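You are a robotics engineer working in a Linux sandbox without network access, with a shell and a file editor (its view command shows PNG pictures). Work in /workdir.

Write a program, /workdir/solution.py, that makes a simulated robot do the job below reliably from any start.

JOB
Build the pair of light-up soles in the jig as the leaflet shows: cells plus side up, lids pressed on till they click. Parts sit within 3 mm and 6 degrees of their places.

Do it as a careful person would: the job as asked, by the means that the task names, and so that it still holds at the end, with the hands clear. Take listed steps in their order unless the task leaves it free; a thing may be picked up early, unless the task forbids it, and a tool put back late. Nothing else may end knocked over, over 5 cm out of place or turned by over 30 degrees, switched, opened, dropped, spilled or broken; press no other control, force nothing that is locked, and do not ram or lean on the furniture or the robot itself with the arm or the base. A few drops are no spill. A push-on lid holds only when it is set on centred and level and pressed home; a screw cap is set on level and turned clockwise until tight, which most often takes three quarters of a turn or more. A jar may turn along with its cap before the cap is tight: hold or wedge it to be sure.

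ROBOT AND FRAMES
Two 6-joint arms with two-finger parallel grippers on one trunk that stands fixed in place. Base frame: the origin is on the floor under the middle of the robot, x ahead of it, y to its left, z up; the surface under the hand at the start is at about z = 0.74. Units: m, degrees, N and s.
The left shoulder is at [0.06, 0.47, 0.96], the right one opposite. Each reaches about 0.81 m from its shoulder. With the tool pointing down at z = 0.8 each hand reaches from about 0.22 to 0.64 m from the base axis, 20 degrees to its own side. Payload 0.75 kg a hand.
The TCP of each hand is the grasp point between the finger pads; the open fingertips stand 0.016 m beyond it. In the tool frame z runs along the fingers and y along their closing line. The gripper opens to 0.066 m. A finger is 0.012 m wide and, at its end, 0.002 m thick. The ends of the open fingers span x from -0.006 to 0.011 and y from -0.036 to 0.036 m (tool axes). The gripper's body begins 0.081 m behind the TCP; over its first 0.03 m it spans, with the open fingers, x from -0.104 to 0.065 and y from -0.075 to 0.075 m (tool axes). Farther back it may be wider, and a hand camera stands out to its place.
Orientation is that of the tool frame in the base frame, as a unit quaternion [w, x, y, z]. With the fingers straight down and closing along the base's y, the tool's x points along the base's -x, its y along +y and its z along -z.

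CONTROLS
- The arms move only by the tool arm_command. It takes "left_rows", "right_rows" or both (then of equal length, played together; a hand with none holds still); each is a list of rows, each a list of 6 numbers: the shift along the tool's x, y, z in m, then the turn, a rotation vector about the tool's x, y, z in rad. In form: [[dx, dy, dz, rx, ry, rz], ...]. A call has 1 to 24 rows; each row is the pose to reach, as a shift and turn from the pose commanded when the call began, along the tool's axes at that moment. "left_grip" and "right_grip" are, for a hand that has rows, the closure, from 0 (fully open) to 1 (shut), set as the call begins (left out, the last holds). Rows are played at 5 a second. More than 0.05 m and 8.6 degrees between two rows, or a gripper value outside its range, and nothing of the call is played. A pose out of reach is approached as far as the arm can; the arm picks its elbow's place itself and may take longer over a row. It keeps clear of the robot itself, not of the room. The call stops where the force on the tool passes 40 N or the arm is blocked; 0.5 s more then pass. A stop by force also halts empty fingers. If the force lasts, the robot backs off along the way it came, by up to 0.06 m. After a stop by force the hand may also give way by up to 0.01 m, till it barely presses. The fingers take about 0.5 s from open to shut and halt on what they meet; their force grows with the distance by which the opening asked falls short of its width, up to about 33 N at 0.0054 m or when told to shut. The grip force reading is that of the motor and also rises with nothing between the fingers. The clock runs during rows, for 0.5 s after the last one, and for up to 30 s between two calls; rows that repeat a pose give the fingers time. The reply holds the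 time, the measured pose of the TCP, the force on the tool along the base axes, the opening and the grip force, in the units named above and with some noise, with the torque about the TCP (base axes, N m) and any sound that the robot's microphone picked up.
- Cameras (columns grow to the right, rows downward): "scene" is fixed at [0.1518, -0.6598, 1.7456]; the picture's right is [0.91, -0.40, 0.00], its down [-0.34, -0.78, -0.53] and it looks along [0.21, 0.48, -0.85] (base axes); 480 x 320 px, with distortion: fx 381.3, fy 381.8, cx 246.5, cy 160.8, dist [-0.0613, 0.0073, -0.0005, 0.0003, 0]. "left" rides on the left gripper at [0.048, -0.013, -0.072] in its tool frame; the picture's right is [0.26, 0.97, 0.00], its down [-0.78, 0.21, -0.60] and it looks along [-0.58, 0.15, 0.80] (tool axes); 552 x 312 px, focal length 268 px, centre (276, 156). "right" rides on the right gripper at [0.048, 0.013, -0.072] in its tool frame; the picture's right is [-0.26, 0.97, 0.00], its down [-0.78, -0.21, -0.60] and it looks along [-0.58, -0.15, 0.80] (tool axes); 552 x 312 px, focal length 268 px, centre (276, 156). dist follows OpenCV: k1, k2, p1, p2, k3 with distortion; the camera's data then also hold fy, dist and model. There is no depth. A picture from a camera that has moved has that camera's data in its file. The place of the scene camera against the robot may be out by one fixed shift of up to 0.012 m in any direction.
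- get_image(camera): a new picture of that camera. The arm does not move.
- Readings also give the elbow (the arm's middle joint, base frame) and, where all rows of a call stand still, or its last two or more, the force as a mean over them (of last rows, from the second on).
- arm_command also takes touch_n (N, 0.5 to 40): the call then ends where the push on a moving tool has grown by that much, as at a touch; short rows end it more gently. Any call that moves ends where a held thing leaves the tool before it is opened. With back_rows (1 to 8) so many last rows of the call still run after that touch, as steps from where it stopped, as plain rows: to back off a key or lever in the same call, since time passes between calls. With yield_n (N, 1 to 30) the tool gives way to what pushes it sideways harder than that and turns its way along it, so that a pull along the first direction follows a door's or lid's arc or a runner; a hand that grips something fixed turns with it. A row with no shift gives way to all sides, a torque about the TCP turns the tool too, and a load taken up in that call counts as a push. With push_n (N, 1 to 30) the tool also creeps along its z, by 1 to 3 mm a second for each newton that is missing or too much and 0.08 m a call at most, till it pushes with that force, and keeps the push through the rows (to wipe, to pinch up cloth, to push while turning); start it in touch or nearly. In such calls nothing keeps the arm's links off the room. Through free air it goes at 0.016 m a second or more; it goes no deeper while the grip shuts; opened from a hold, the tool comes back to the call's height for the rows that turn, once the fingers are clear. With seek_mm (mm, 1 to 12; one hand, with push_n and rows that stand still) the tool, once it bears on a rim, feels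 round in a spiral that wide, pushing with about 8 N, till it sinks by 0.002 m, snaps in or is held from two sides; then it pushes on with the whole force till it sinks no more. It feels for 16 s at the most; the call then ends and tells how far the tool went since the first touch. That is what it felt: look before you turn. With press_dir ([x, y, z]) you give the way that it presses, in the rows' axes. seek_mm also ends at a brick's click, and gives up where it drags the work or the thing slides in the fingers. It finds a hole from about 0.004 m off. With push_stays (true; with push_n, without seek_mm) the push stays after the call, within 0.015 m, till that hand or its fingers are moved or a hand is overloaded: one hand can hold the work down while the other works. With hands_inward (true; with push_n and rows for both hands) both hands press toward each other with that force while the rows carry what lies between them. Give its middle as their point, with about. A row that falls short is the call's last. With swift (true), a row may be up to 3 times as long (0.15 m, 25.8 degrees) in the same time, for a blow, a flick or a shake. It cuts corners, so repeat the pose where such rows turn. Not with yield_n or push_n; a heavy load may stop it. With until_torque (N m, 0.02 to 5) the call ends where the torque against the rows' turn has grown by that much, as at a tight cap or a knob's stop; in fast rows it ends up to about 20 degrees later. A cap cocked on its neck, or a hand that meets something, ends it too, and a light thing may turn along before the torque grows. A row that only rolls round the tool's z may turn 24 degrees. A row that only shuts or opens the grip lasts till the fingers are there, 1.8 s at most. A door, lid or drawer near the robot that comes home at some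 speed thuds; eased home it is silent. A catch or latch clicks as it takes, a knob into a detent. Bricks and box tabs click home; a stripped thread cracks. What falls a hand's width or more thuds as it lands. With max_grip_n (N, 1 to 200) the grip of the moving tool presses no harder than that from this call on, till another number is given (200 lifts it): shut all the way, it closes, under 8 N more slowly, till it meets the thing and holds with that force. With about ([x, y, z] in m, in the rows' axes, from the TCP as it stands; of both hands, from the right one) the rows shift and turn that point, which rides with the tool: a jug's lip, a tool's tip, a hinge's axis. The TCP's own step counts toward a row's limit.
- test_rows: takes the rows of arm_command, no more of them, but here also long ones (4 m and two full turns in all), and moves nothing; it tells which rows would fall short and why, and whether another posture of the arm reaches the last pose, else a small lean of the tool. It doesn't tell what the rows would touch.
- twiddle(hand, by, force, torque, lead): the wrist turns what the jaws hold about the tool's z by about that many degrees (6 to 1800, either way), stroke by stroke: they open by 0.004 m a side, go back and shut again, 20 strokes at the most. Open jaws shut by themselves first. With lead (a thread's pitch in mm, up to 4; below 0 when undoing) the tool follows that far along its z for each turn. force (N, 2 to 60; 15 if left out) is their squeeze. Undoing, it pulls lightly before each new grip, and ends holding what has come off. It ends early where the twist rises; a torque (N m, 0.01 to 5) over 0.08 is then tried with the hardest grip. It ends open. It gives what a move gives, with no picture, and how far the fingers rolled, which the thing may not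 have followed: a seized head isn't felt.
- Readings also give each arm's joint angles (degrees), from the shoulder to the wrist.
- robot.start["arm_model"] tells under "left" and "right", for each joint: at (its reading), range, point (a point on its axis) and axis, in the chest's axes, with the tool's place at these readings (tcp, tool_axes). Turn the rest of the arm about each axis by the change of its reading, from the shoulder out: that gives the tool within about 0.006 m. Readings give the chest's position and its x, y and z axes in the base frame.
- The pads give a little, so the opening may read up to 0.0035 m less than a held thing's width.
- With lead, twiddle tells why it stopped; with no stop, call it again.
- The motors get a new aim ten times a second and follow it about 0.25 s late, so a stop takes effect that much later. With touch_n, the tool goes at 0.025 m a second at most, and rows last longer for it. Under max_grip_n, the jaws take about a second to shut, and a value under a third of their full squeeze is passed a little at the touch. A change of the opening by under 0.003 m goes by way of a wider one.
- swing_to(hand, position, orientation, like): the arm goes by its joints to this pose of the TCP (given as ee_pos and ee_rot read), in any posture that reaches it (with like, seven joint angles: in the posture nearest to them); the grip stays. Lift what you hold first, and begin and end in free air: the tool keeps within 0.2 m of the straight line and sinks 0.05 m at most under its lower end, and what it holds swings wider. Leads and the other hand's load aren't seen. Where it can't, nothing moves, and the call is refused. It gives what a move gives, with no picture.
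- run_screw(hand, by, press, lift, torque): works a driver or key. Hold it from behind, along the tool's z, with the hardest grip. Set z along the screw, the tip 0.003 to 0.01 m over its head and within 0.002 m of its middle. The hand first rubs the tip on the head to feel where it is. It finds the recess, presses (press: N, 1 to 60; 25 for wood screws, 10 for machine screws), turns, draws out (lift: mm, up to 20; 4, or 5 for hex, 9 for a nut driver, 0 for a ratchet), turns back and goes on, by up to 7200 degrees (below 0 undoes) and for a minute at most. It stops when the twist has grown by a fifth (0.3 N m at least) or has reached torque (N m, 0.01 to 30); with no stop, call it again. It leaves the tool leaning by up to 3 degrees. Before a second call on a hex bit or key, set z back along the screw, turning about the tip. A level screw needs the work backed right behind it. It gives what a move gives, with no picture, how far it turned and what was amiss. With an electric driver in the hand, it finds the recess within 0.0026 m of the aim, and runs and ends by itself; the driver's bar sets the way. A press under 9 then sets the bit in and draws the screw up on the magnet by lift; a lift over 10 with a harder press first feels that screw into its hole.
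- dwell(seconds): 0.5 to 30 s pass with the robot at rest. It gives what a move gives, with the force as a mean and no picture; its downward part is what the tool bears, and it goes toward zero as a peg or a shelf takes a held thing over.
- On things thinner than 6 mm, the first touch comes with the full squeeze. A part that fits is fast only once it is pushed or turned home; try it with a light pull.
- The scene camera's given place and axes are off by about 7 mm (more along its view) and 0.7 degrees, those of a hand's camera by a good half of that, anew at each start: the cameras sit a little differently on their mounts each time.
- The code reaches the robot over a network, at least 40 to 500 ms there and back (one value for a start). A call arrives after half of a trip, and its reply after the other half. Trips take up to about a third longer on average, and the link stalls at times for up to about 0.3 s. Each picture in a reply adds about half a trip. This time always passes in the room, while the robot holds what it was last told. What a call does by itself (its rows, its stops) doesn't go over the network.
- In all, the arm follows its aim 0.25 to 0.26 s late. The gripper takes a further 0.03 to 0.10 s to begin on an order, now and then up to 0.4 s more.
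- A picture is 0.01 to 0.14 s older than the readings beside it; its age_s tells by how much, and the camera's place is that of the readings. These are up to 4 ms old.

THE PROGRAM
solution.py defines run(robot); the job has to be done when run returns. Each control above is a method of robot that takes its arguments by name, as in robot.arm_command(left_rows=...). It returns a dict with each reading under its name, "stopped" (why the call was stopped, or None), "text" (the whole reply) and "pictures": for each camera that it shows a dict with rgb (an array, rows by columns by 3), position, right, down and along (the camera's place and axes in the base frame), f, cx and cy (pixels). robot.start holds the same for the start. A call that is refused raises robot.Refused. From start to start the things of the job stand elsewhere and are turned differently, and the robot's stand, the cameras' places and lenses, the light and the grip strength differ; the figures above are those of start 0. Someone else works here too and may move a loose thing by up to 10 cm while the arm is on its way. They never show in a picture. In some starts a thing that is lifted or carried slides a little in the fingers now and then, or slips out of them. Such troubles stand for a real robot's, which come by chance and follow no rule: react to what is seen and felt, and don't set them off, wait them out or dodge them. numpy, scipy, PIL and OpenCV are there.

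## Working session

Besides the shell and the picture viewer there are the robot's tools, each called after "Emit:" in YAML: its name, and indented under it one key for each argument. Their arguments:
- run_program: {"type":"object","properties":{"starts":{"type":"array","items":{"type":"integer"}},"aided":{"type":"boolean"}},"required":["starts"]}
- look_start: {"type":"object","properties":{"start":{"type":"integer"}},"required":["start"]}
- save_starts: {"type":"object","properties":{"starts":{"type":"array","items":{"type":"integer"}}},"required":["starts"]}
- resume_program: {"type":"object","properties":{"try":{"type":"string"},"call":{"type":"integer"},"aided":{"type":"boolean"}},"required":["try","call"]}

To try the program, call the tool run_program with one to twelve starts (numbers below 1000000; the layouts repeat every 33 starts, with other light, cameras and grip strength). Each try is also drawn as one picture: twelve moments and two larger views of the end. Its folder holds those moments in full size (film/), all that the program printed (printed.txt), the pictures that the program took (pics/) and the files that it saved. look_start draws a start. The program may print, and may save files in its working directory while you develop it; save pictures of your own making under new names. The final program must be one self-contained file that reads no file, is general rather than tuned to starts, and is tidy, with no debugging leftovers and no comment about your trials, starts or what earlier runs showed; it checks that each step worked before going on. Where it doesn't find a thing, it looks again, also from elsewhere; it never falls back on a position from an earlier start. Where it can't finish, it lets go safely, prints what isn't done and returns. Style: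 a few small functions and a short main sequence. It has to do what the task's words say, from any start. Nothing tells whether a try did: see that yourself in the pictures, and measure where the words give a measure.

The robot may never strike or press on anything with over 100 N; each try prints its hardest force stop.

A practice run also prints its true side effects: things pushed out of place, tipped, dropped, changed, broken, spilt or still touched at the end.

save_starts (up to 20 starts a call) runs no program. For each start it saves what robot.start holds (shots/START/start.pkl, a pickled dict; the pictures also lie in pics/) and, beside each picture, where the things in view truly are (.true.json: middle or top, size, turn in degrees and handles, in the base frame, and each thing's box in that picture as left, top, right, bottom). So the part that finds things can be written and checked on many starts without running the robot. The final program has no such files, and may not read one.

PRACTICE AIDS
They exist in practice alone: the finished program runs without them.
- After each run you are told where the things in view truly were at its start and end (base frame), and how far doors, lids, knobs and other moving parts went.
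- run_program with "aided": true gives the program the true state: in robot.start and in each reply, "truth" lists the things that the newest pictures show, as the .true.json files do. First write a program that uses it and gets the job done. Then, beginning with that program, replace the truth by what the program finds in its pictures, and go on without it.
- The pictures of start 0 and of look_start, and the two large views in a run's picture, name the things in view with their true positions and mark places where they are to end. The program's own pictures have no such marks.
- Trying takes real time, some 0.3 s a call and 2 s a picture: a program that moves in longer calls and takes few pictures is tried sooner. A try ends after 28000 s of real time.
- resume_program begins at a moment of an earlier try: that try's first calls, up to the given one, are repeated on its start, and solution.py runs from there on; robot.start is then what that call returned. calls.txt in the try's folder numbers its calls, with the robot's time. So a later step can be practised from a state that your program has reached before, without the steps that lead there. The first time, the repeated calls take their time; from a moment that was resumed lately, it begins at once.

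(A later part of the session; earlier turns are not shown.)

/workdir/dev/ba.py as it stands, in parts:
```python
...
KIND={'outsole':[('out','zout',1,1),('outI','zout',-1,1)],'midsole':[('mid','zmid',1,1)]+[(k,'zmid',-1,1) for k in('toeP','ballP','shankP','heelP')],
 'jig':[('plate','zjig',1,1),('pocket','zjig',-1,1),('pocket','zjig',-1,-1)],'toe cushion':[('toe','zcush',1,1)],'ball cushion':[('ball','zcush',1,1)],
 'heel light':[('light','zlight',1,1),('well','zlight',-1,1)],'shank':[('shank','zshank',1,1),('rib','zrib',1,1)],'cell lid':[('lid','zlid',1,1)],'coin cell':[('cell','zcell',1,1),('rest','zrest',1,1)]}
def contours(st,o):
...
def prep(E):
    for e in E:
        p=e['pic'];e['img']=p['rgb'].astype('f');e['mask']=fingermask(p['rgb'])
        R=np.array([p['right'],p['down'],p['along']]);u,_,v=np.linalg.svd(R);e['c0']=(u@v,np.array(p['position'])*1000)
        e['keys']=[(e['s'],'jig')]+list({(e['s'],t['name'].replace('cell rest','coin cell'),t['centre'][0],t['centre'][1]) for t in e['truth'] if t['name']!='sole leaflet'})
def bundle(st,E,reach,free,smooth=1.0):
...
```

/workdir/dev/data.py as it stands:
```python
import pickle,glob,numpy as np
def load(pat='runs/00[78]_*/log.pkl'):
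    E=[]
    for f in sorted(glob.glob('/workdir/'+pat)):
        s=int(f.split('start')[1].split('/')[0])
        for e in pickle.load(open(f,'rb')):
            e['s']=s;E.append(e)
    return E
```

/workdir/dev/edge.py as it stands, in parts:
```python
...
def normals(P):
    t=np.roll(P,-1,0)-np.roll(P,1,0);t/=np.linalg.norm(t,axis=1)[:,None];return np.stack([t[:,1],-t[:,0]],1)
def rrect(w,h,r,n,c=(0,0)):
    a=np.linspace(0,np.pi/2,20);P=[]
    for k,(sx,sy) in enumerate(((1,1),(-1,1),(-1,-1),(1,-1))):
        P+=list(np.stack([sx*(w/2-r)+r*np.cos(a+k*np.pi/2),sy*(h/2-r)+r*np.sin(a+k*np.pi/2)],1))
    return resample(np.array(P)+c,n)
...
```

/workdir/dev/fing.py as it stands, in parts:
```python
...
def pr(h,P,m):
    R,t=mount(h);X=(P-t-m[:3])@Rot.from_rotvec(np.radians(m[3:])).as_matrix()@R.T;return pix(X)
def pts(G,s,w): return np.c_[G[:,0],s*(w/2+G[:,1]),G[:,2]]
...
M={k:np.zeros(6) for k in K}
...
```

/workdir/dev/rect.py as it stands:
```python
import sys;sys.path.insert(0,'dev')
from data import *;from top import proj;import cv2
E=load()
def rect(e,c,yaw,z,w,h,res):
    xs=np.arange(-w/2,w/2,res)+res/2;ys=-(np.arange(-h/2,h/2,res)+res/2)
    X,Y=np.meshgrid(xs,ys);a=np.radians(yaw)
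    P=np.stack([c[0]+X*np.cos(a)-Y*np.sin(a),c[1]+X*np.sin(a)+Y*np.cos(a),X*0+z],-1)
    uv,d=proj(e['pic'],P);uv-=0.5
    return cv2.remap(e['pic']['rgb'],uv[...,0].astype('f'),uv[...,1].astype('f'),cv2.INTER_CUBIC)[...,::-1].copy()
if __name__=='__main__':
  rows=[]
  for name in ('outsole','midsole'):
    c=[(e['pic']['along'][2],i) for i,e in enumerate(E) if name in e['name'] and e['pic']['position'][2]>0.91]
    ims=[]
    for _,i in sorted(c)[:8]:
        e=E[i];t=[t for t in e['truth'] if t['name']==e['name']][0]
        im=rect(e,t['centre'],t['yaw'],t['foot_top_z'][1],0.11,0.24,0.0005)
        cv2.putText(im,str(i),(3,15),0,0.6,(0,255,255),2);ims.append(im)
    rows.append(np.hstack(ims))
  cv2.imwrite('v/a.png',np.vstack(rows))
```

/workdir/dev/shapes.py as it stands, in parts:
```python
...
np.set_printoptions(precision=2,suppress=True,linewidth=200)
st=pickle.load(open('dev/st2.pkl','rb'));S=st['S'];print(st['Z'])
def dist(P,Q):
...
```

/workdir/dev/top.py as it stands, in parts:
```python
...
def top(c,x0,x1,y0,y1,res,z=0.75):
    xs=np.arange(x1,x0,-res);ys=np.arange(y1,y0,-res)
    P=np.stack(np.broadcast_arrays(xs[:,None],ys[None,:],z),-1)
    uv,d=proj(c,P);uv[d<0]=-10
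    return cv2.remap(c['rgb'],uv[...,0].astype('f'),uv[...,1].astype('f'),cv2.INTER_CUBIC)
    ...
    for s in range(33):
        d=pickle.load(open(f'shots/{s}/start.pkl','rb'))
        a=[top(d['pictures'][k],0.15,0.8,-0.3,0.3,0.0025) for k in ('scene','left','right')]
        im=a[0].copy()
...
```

View /workdir/v/a.png

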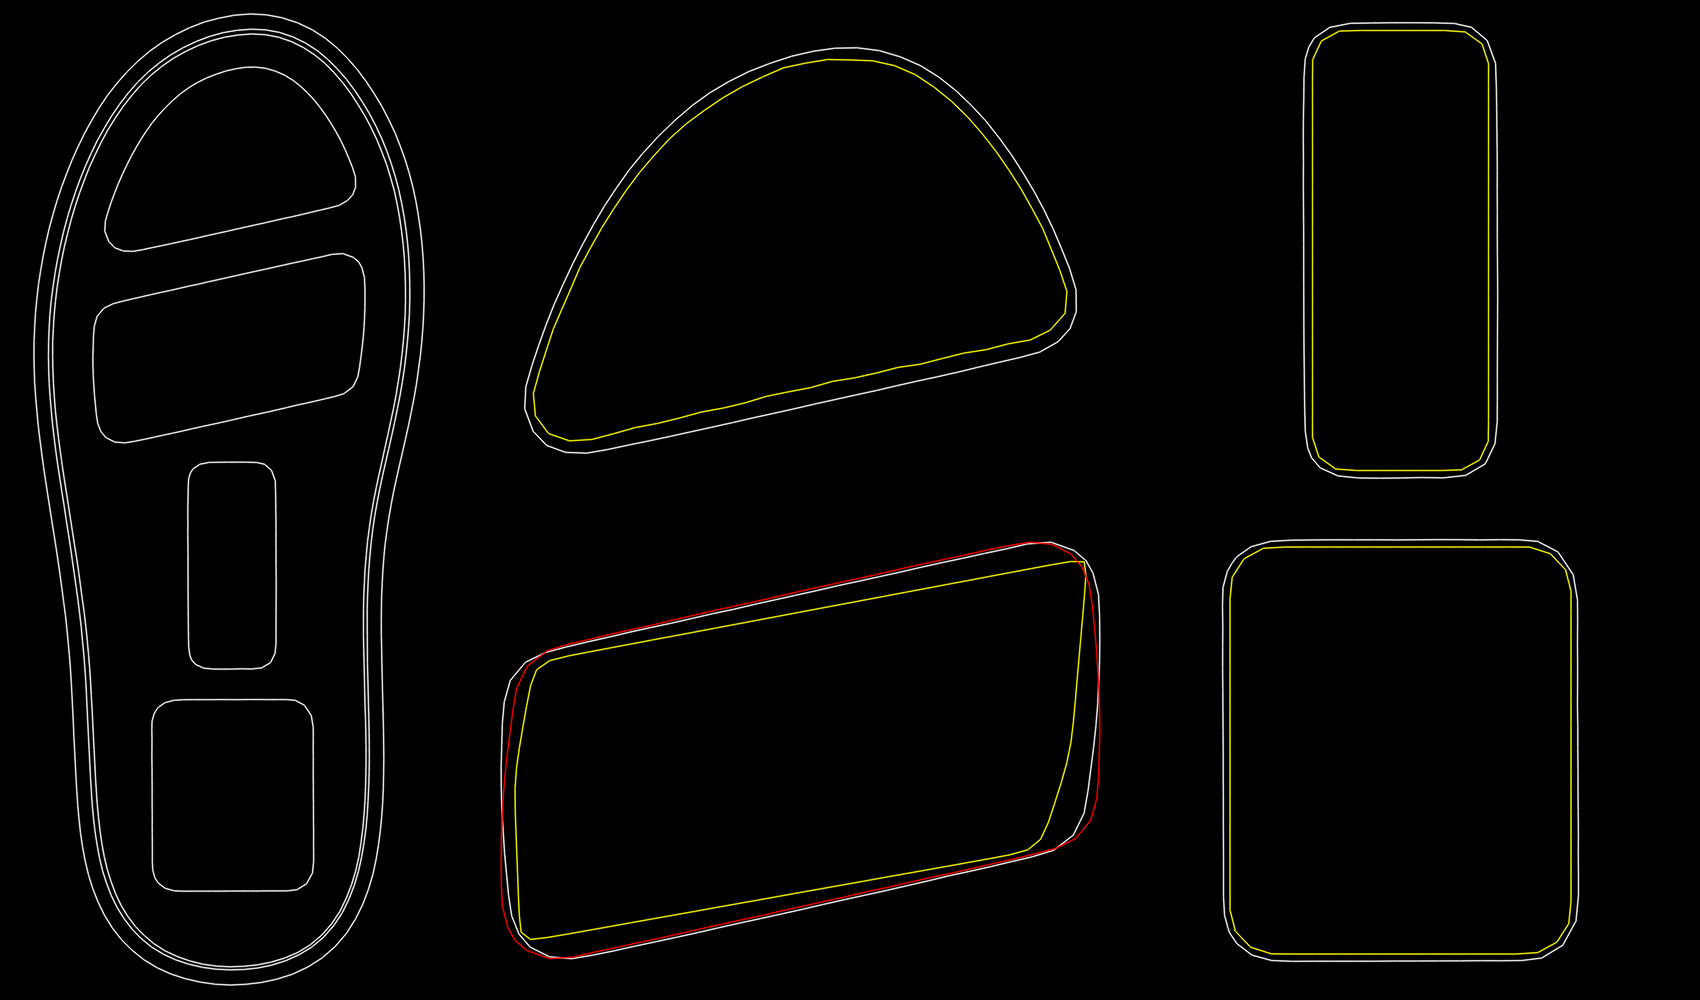

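```bash
cd /workdir; ls shots/0 shots/0/pics; python3 - <<'E'
import sys;sys.path.insert(0,'dev')
from top import *;import glob
ims=[];T={}
for s in range(33):
    d=pickle.load(open(f'shots/{s}/start.pkl','rb'));t={}
    for f in glob.glob(f'shots/{s}/pics/*.true.json'):
        j=json.load(open(f));j=j['things'] if isinstance(j,dict) else j
        for o in j: t[(o['name'],*o['centre'])]=o
    T[s]=list(t.values())
    print(s,len(t),[(o['centre'],o['size'],o['yaw']) for o in T[s] if 'leaflet' in o['name']],{o['name'] for o in T[s]}-{'sole leaflet','cell rest','coin cell','cell lid','shank','heel light'}-{a+' '+b for a in('left','right') for b in('outsole','midsole','toe cushion','ball cushion')})
    r=0.0055;im=top(d['pictures']['scene'],0.05,1.05,-0.8,0.8,r,0.745)[...,::-1].copy()
    for o in T[s]: cv2.circle(im,(int((0.8-o['centre'][1])/r),int((1.05-o['centre'][0])/r)),2,(255,0,255),-1)
    cv2.putText(im,str(s),(3,15),0,0.6,(0,255,255),2);ims.append(im)
pickle.dump(T,open('dev/truth.pkl','wb'))
while len(ims)%6: ims.append(ims[0]*0)
cv2.imwrite('v/a.png',np.vstack([np.hstack(ims[i:i+6]) for i in range(0,len(ims),6)]))
E
```

```text
shots/0:
pics
start.pkl

shots/0/pics:
000_left.json
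000_left.png
000_left.true.json
000_right.json
000_right.png
000_right.true.json
000_scene.json
000_scene.png
000_scene.true.json
0 16 [] set()
1 16 [] set()
2 16 [] set()
3 16 [] set()
4 16 [] set()
5 16 [] set()
6 16 [] set()
7 16 [] set()
8 16 [] set()
9 16 [] set()
10 16 [] set()
11 16 [([0.75, -0.037, 0.873], [0.42, 0.193, 0.265], -92.0)] set()
12 16 [] set()
13 15 [] set()
14 16 [] set()
15 16 [] set()
16 16 [] set()
17 16 [] set()
18 16 [] set()
19 16 [] set()
20 16 [] set()
21 16 [] set()
22 16 [] set()
23 16 [] set()
24 16 [] set()
25 16 [] set()
26 16 [([0.735, -0.051, 0.873], [0.42, 0.193, 0.265], -92.0)] set()
27 16 [] set()
28 16 [] set()
29 16 [] set()
30 14 [] set()
31 16 [] set()
32 16 [] set()
```

View /workdir/v/a.png

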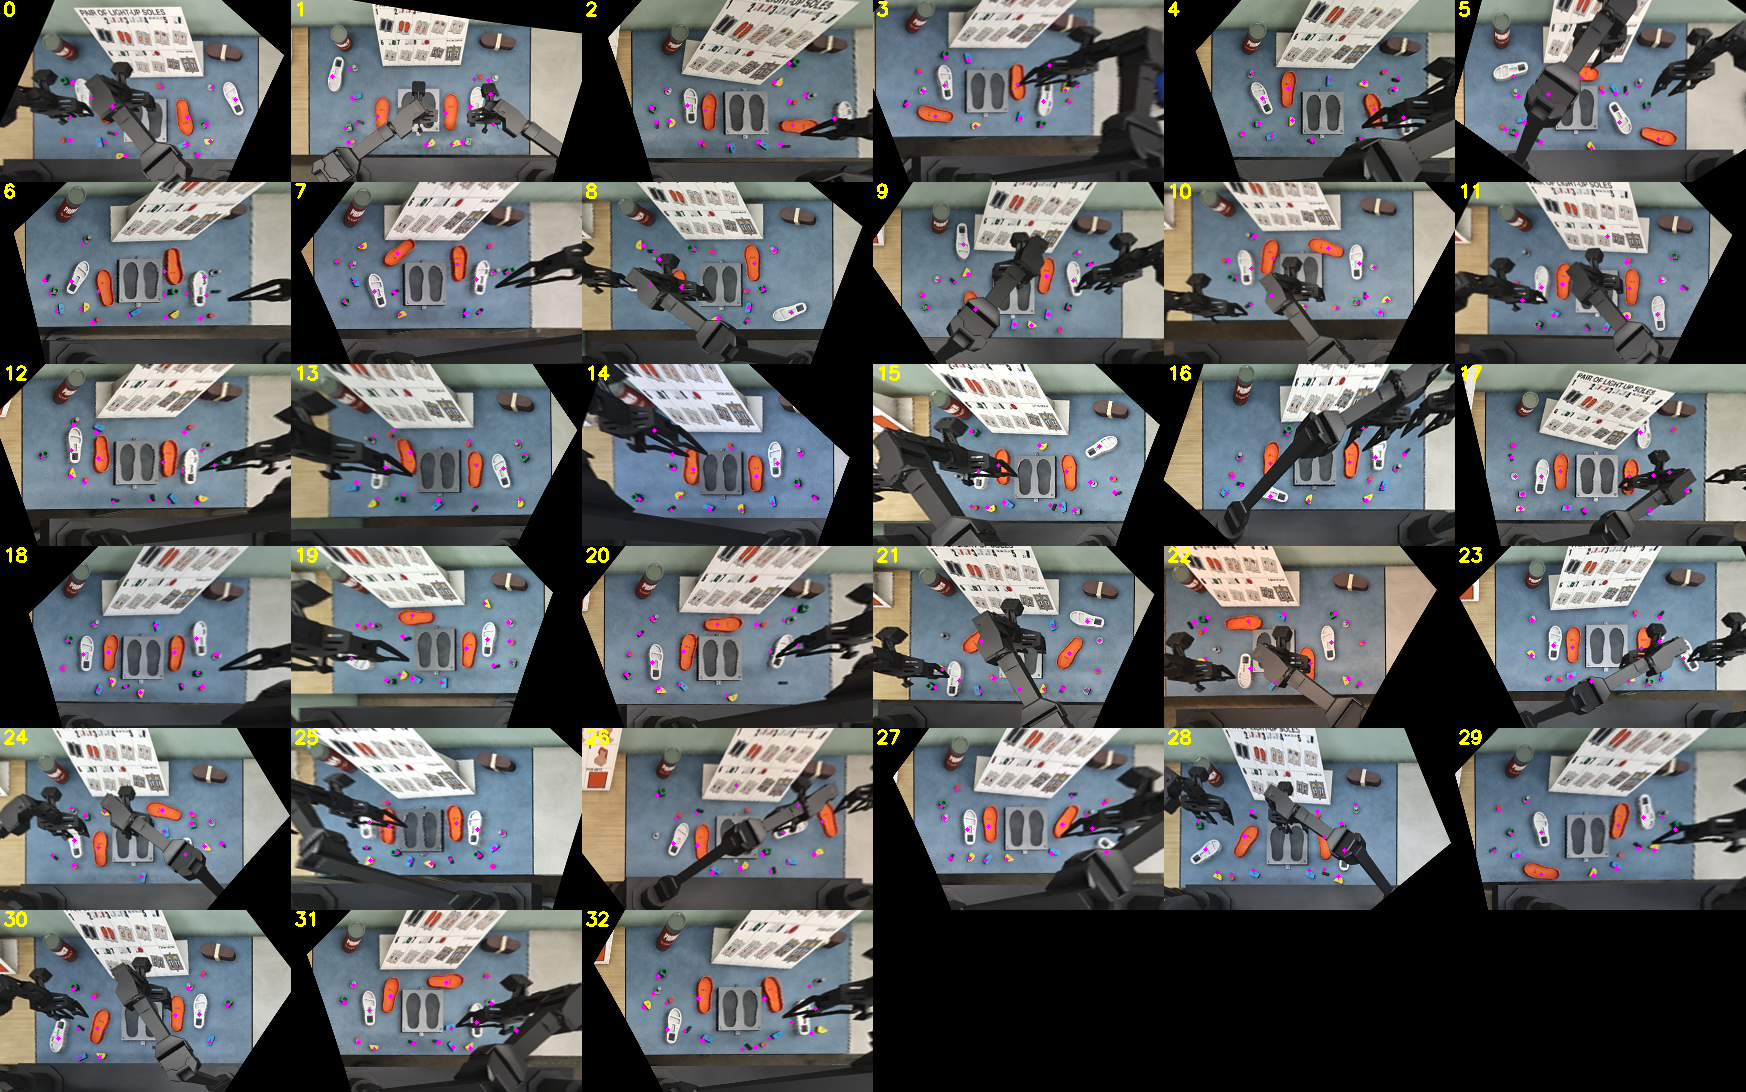

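```bash
cd /workdir; python3 - <<'E'
import sys;sys.path.insert(0,'dev')
from top import *;import glob
ims=[]
for s in (0,2,3,6,7,12,19,29):
    d=pickle.load(open(f'shots/{s}/start.pkl','rb'))
    r=0.002;im=(255*(top(d['pictures']['scene'],-0.05,0.35,-0.8,0.8,r,0.833)[...,::-1]/255)**0.6).astype('u1').copy()
    for x in(0.1,0.15,0.2): im[int((0.35-x)/r),::4]=(0,255,0)
    cv2.putText(im,str(s),(3,15),0,0.6,(0,255,255),2);ims.append(im)
cv2.imwrite('v/a.png',np.vstack([np.hstack(ims[i:i+2]) for i in range(0,len(ims),2)]))
# colour stats
from data import load
E=load();st=pickle.load(open('dev/st2.pkl','rb'));R={}
for i,e in enumerate(E):
    c=e['pic'];im=c['rgb'].astype('f');mat=np.median(im[:110].reshape(-1,3),0)
    R.setdefault((e['s'],e['h']),[]).append(mat)
for k,v in R.items(): print(k,np.percentile(v,[10,50,90],axis=0).round().tolist())
for s in range(33):
    d=pickle.load(open(f'shots/{s}/start.pkl','rb'));o=[]
    for k in('left','right'):
        im=top(d['pictures'][k],0.25,0.7,-0.5,0.55,0.005,0.74).reshape(-1,3).astype('f');im=im[im.max(1)>55];o.append(np.median(im,0).astype(int).tolist())
    print(s,o,end=' ')
E
```

```text
(0, 'left') [[93.0, 106.0, 105.0], [98.0, 112.0, 128.0], [114.0, 121.0, 138.0]]
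(0, 'right') [[95.0, 115.0, 128.0], [114.0, 133.0, 148.0], [129.0, 153.0, 168.0]]
(1, 'left') [[96.0, 104.0, 96.0], [104.0, 117.0, 120.0], [124.0, 122.0, 137.0]]
(1, 'right') [[102.0, 108.0, 111.0], [114.0, 120.0, 129.0], [120.0, 138.0, 157.0]]
(2, 'left') [[89.0, 100.0, 109.0], [96.0, 109.0, 118.0], [108.0, 117.0, 128.0]]
(2, 'right') [[101.0, 114.0, 125.0], [111.0, 125.0, 136.0], [127.0, 132.0, 145.0]]
(12, 'left') [[94.0, 103.0, 102.0], [106.0, 118.0, 126.0], [121.0, 135.0, 146.0]]
(12, 'right') [[85.0, 97.0, 88.0], [100.0, 114.0, 126.0], [113.0, 136.0, 147.0]]
(22, 'left') [[87.0, 100.0, 106.0], [97.0, 112.0, 124.0], [112.0, 123.0, 136.0]]
(22, 'right') [[85.0, 102.0, 109.0], [103.0, 115.0, 128.0], [114.0, 131.0, 146.0]]
(6, 'left') [[95.0, 110.0, 118.0], [108.0, 126.0, 144.0], [122.0, 142.0, 162.0]]
(6, 'right') [[95.0, 112.0, 111.0], [112.0, 122.0, 134.0], [125.0, 144.0, 160.0]]
(7, 'left') [[91.0, 104.0, 109.0], [104.0, 114.0, 122.0], [114.0, 127.0, 139.0]]
(7, 'right') [[91.0, 105.0, 112.0], [106.0, 123.0, 139.0], [114.0, 132.0, 146.0]]
0 [[103, 125, 143], [129, 153, 171]] 1 [[116, 133, 149], [123, 145, 165]] 2 [[104, 119, 128], [115, 133, 145]] 3 [[127, 139, 156], [112, 127, 140]] 4 [[98, 113, 128], [122, 135, 149]] 5 [[107, 132, 154], [95, 118, 136]] 6 [[112, 130, 147], [119, 141, 157]] 7 [[118, 130, 142], [117, 135, 150]] 8 [[107, 127, 147], [112, 133, 150]] 9 [[109, 127, 143], [120, 136, 148]] 10 [[135, 149, 157], [130, 149, 161]] 11 [[102, 119, 134], [121, 143, 164]] 12 [[110, 125, 137], [123, 147, 163]] 13 [[108, 124, 137], [124, 144, 160]] 14 [[109, 124, 139], [118, 136, 148]] 15 [[116, 130, 139], [130, 144, 160]] 16 [[106, 123, 135], [115, 131, 146]] 17 [[79, 88, 101], [119, 137, 151]] 18 [[99, 114, 131], [113, 131, 140]] 19 [[119, 135, 147], [146, 164, 174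]] 20 [[125, 136, 152], [148, 156, 166]] 21 [[122, 142, 157], [131, 152, 164]] 22 [[113, 128, 140], [125, 145, 161]] 23 [[120, 145, 164], [123, 144, 167]] 24 [[107, 123, 136], [132, 156, 172]] 25 [[117, 131, 146], [131, 155, 176]] 26 [[105, 128, 144], [127, 155, 175]] 27 [[117, 133, 145], [115, 129, 136]] 28 [[122, 140, 167], [118, 138, 156]] 29 [[101, 118, 135], [112, 133, 151]] 30 [[113, 130, 151], [109, 126, 143]] 31 [[108, 128, 144], [153, 172, 187]] 32 [[105, 119, 132], [118, 137, 155]] 
```

View /workdir/v/a.png

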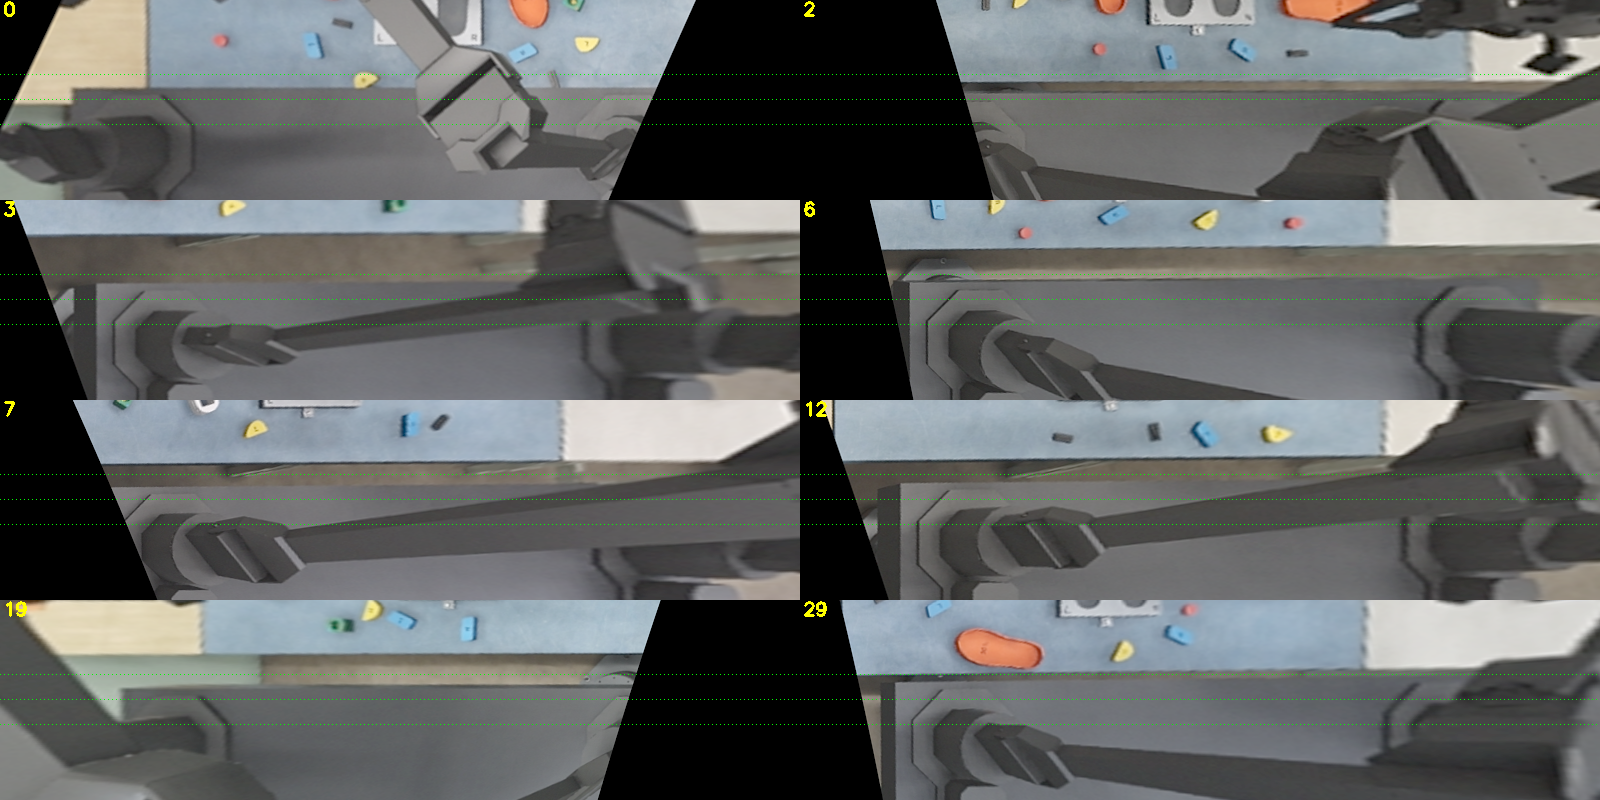

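```bash
cd /workdir; cat > dev/ctrl.py <<'E'
import sys;sys.path.insert(0,'dev')
from edge import *;import pickle
from scipy.spatial import cKDTree
from scipy.optimize import least_squares
from scipy.interpolate import CubicSpline
st=pickle.load(open('dev/st2.pkl','rb'));S=st['S']
def spl(C,n=1500):
    Q=np.vstack([C,C[:1]]);s=np.r_[0,np.cumsum(np.linalg.norm(np.diff(Q,axis=0),axis=1))]
    return CubicSpline(s,Q,bc_type='periodic')(np.linspace(0,s[-1],n,endpoint=False))
def dist(P,Q):
    N=normals(Q);j=cKDTree(Q).query(P)[1];return np.sum((P-Q[j])*N[j],1)
def compact(P,n):
    D=spl(P,400);C=P.copy()
    while len(C)>n:
        if len(C)>80: C=C[::2];continue
        e=[abs(dist(D,spl(np.delete(C,i,0),600))).max()+abs(dist(D,spl(np.delete(C,i,0),600))).mean()*5 for i in range(len(C))];C=np.delete(C,np.argmin(e),0)
    C=least_squares(lambda x:np.r_[dist(D,spl(x.reshape(-1,2))),0.03*(x-C.ravel())],C.ravel(),max_nfev=30).x.reshape(-1,2).round(1)
    print(abs(dist(D,spl(C))).max(),[tuple(map(float,c)) for c in C])
compact(S['mid'],14)
for k,n in(('toeP',13),('ballP',17)):
    c=((S[k].min(0)+S[k].max(0))/2).round(1);print(c);compact(S[k]-c,n)
for k in('shankP','heelP'):
    c=(S[k].min(0)+S[k].max(0))/2;x=least_squares(lambda x:dist(S[k],rrect(*x[:3],1000,x[3:])),np.r_[np.ptp(S[k],axis=0),4,c],diff_step=1e-3);print(k,x.x,abs(x.fun).max())
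E
python3 dev/ctrl.py; python3 - <<'E'
import sys;sys.path.insert(0,'dev')
from rect import *
from edge import pix
ims=[]
for name in('left ball cushion','right ball cushion','left toe cushion','heel light','shank','coin cell'):
    c=sorted((e['pic']['along'][2],i) for i,e in enumerate(E) if e['name']==name and e['s'] in(12,22,6))
    e=E[c[0][1]];t=min([t for t in e['truth'] if t['name']==name],key=lambda t:np.linalg.norm(np.array(t['centre'])-e['pic']['position']))
    im=rect(e,t['centre'],t['yaw'],t['foot_top_z'][1],0.081,0.081,0.0003)[:270,:270];print(t);ims.append(im)
F=pickle.load(open('runs/010_start0/fin.pkl','rb'));G,M=pickle.load(open('dev/fing.pkl','rb'))
exec(open('dev/fing.py').read().split('D=[]')[0].split('linewidth=200)')[1],globals()|(g:={'Rot':__import__('scipy.spatial.transform',fromlist=['x']).Rotation})) if 0 else None
from scipy.spatial.transform import Rotation as Rot
exec(open('dev/fing.py').read().split('D=[]')[0].split('linewidth=200)')[1])
o=[]
H1=np.array([(8.3,0.3,16.7),(-1.7,-.1,15.7),(18,24,-33),(-20,4,-33),(18,4,-33)])
H2=np.array([(x,y,z) for x,z in((17,-27),(24,-35),(24,-45),(-20,-45),(17,-60),(-22,-60)) for y in(3,26)])
for f in F[:12:2]:
    im=(255*(f['pic']['rgb'][...,::-1]/255)**0.5).astype('u1').copy();m=M[('runs/010_start0/fin.pkl','left')]+[.5,0,-2.6,0,0,0]
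    for s in(-1,1):
        for H in(H1,H2): cv2.polylines(im,[cv2.convexHull(pr('left',pts(H,s,f['w']*1000),m).astype('i4'))],True,(0,255,0))
    o.append(im)
a=np.hstack(ims);cv2.imwrite('v/a.png',np.vstack([np.pad(a,((0,0),(0,1656-a.shape[1]),(0,0))),np.hstack(o[:3]),np.hstack(o[3:])]))
E
```

```text
0.12291493660016639 [(-11.8, 88.2), (-27.0, 69.1), (-35.5, 30.9), (-29.1, -23.6), (-26.9, -57.3), (-20.2, -83.7), (-15.3, -88.6), (17.1, -88.0), (26.8, -60.9), (26.6, -21.9), (28.3, -1.7), (32.7, 19.1), (22.6, 83.3), (12.2, 91.9)]
[-0.1 68.2]
0.13329447665960176 [(24.8, -6.6), (25.0, -3.3), (24.3, -1.0), (7.7, 18.1), (-8.9, 13.8), (-20.2, -0.3), (-24.6, -11.1), (-25.1, -14.0), (-23.0, -17.7), (-19.3, -18.4), (-17.2, -18.0), (20.1, -9.7), (22.0, -9.1)]
[-0.3 30.4]
0.138222584509413 [(25.8, 17.4), (22.7, 19.0), (19.9, 18.7), (9.1, 16.3), (-20.3, 9.7), (-25.9, 7.2), (-27.1, 1.9), (-27.2, -1.6), (-26.6, -12.1), (-24.9, -17.6), (-21.9, -18.9), (-18.7, -18.5), (20.9, -9.7), (23.1, -9.0), (25.1, -7.3), (26.1, -3.7), (27.2, 11.9)]
shankP [ 17.56620011  41.35393796   4.1166927    0.31108115 -13.02318366] 0.12209917622624822
heelP [ 32.25081933  38.27844782   4.86385616   0.45401811 -58.97168567] 0.10234791582655826
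{'name': 'left ball cushion', 'centre': [0.298, 0.189, 0.744], 'size': [0.053, 0.036, 0.009], 'yaw': -51.0, 'tilt': 0, 'foot_top_z': [0.74, 0.749]}
{'name': 'right ball cushion', 'centre': [0.318, 0.094, 0.744], 'size': [0.053, 0.036, 0.009], 'yaw': -49.0, 'tilt': 0, 'foot_top_z': [0.74, 0.749]}
{'name': 'left toe cushion', 'centre': [0.291, -0.278, 0.744], 'size': [0.049, 0.035, 0.009], 'yaw': 59.0, 'tilt': 0, 'foot_top_z': [0.74, 0.749]}
{'name': 'heel light', 'centre': [0.494, -0.378, 0.748], 'size': [0.031, 0.037, 0.017], 'yaw': -141.0, 'tilt': 0, 'foot_top_z': [0.74, 0.757]}
{'name': 'shank', 'centre': [0.3, -0.022, 0.744], 'size': [0.016, 0.04, 0.009], 'yaw': -79.0, 'tilt': 0, 'foot_top_z': [0.74, 0.749]}
{'name': 'coin cell', 'centre': [0.629, -0.211, 0.758], 'size': [0.02, 0.02, 0.003], 'yaw': -71.0, 'tilt': 0, 'foot_top_z': [0.756, 0.759]}
```

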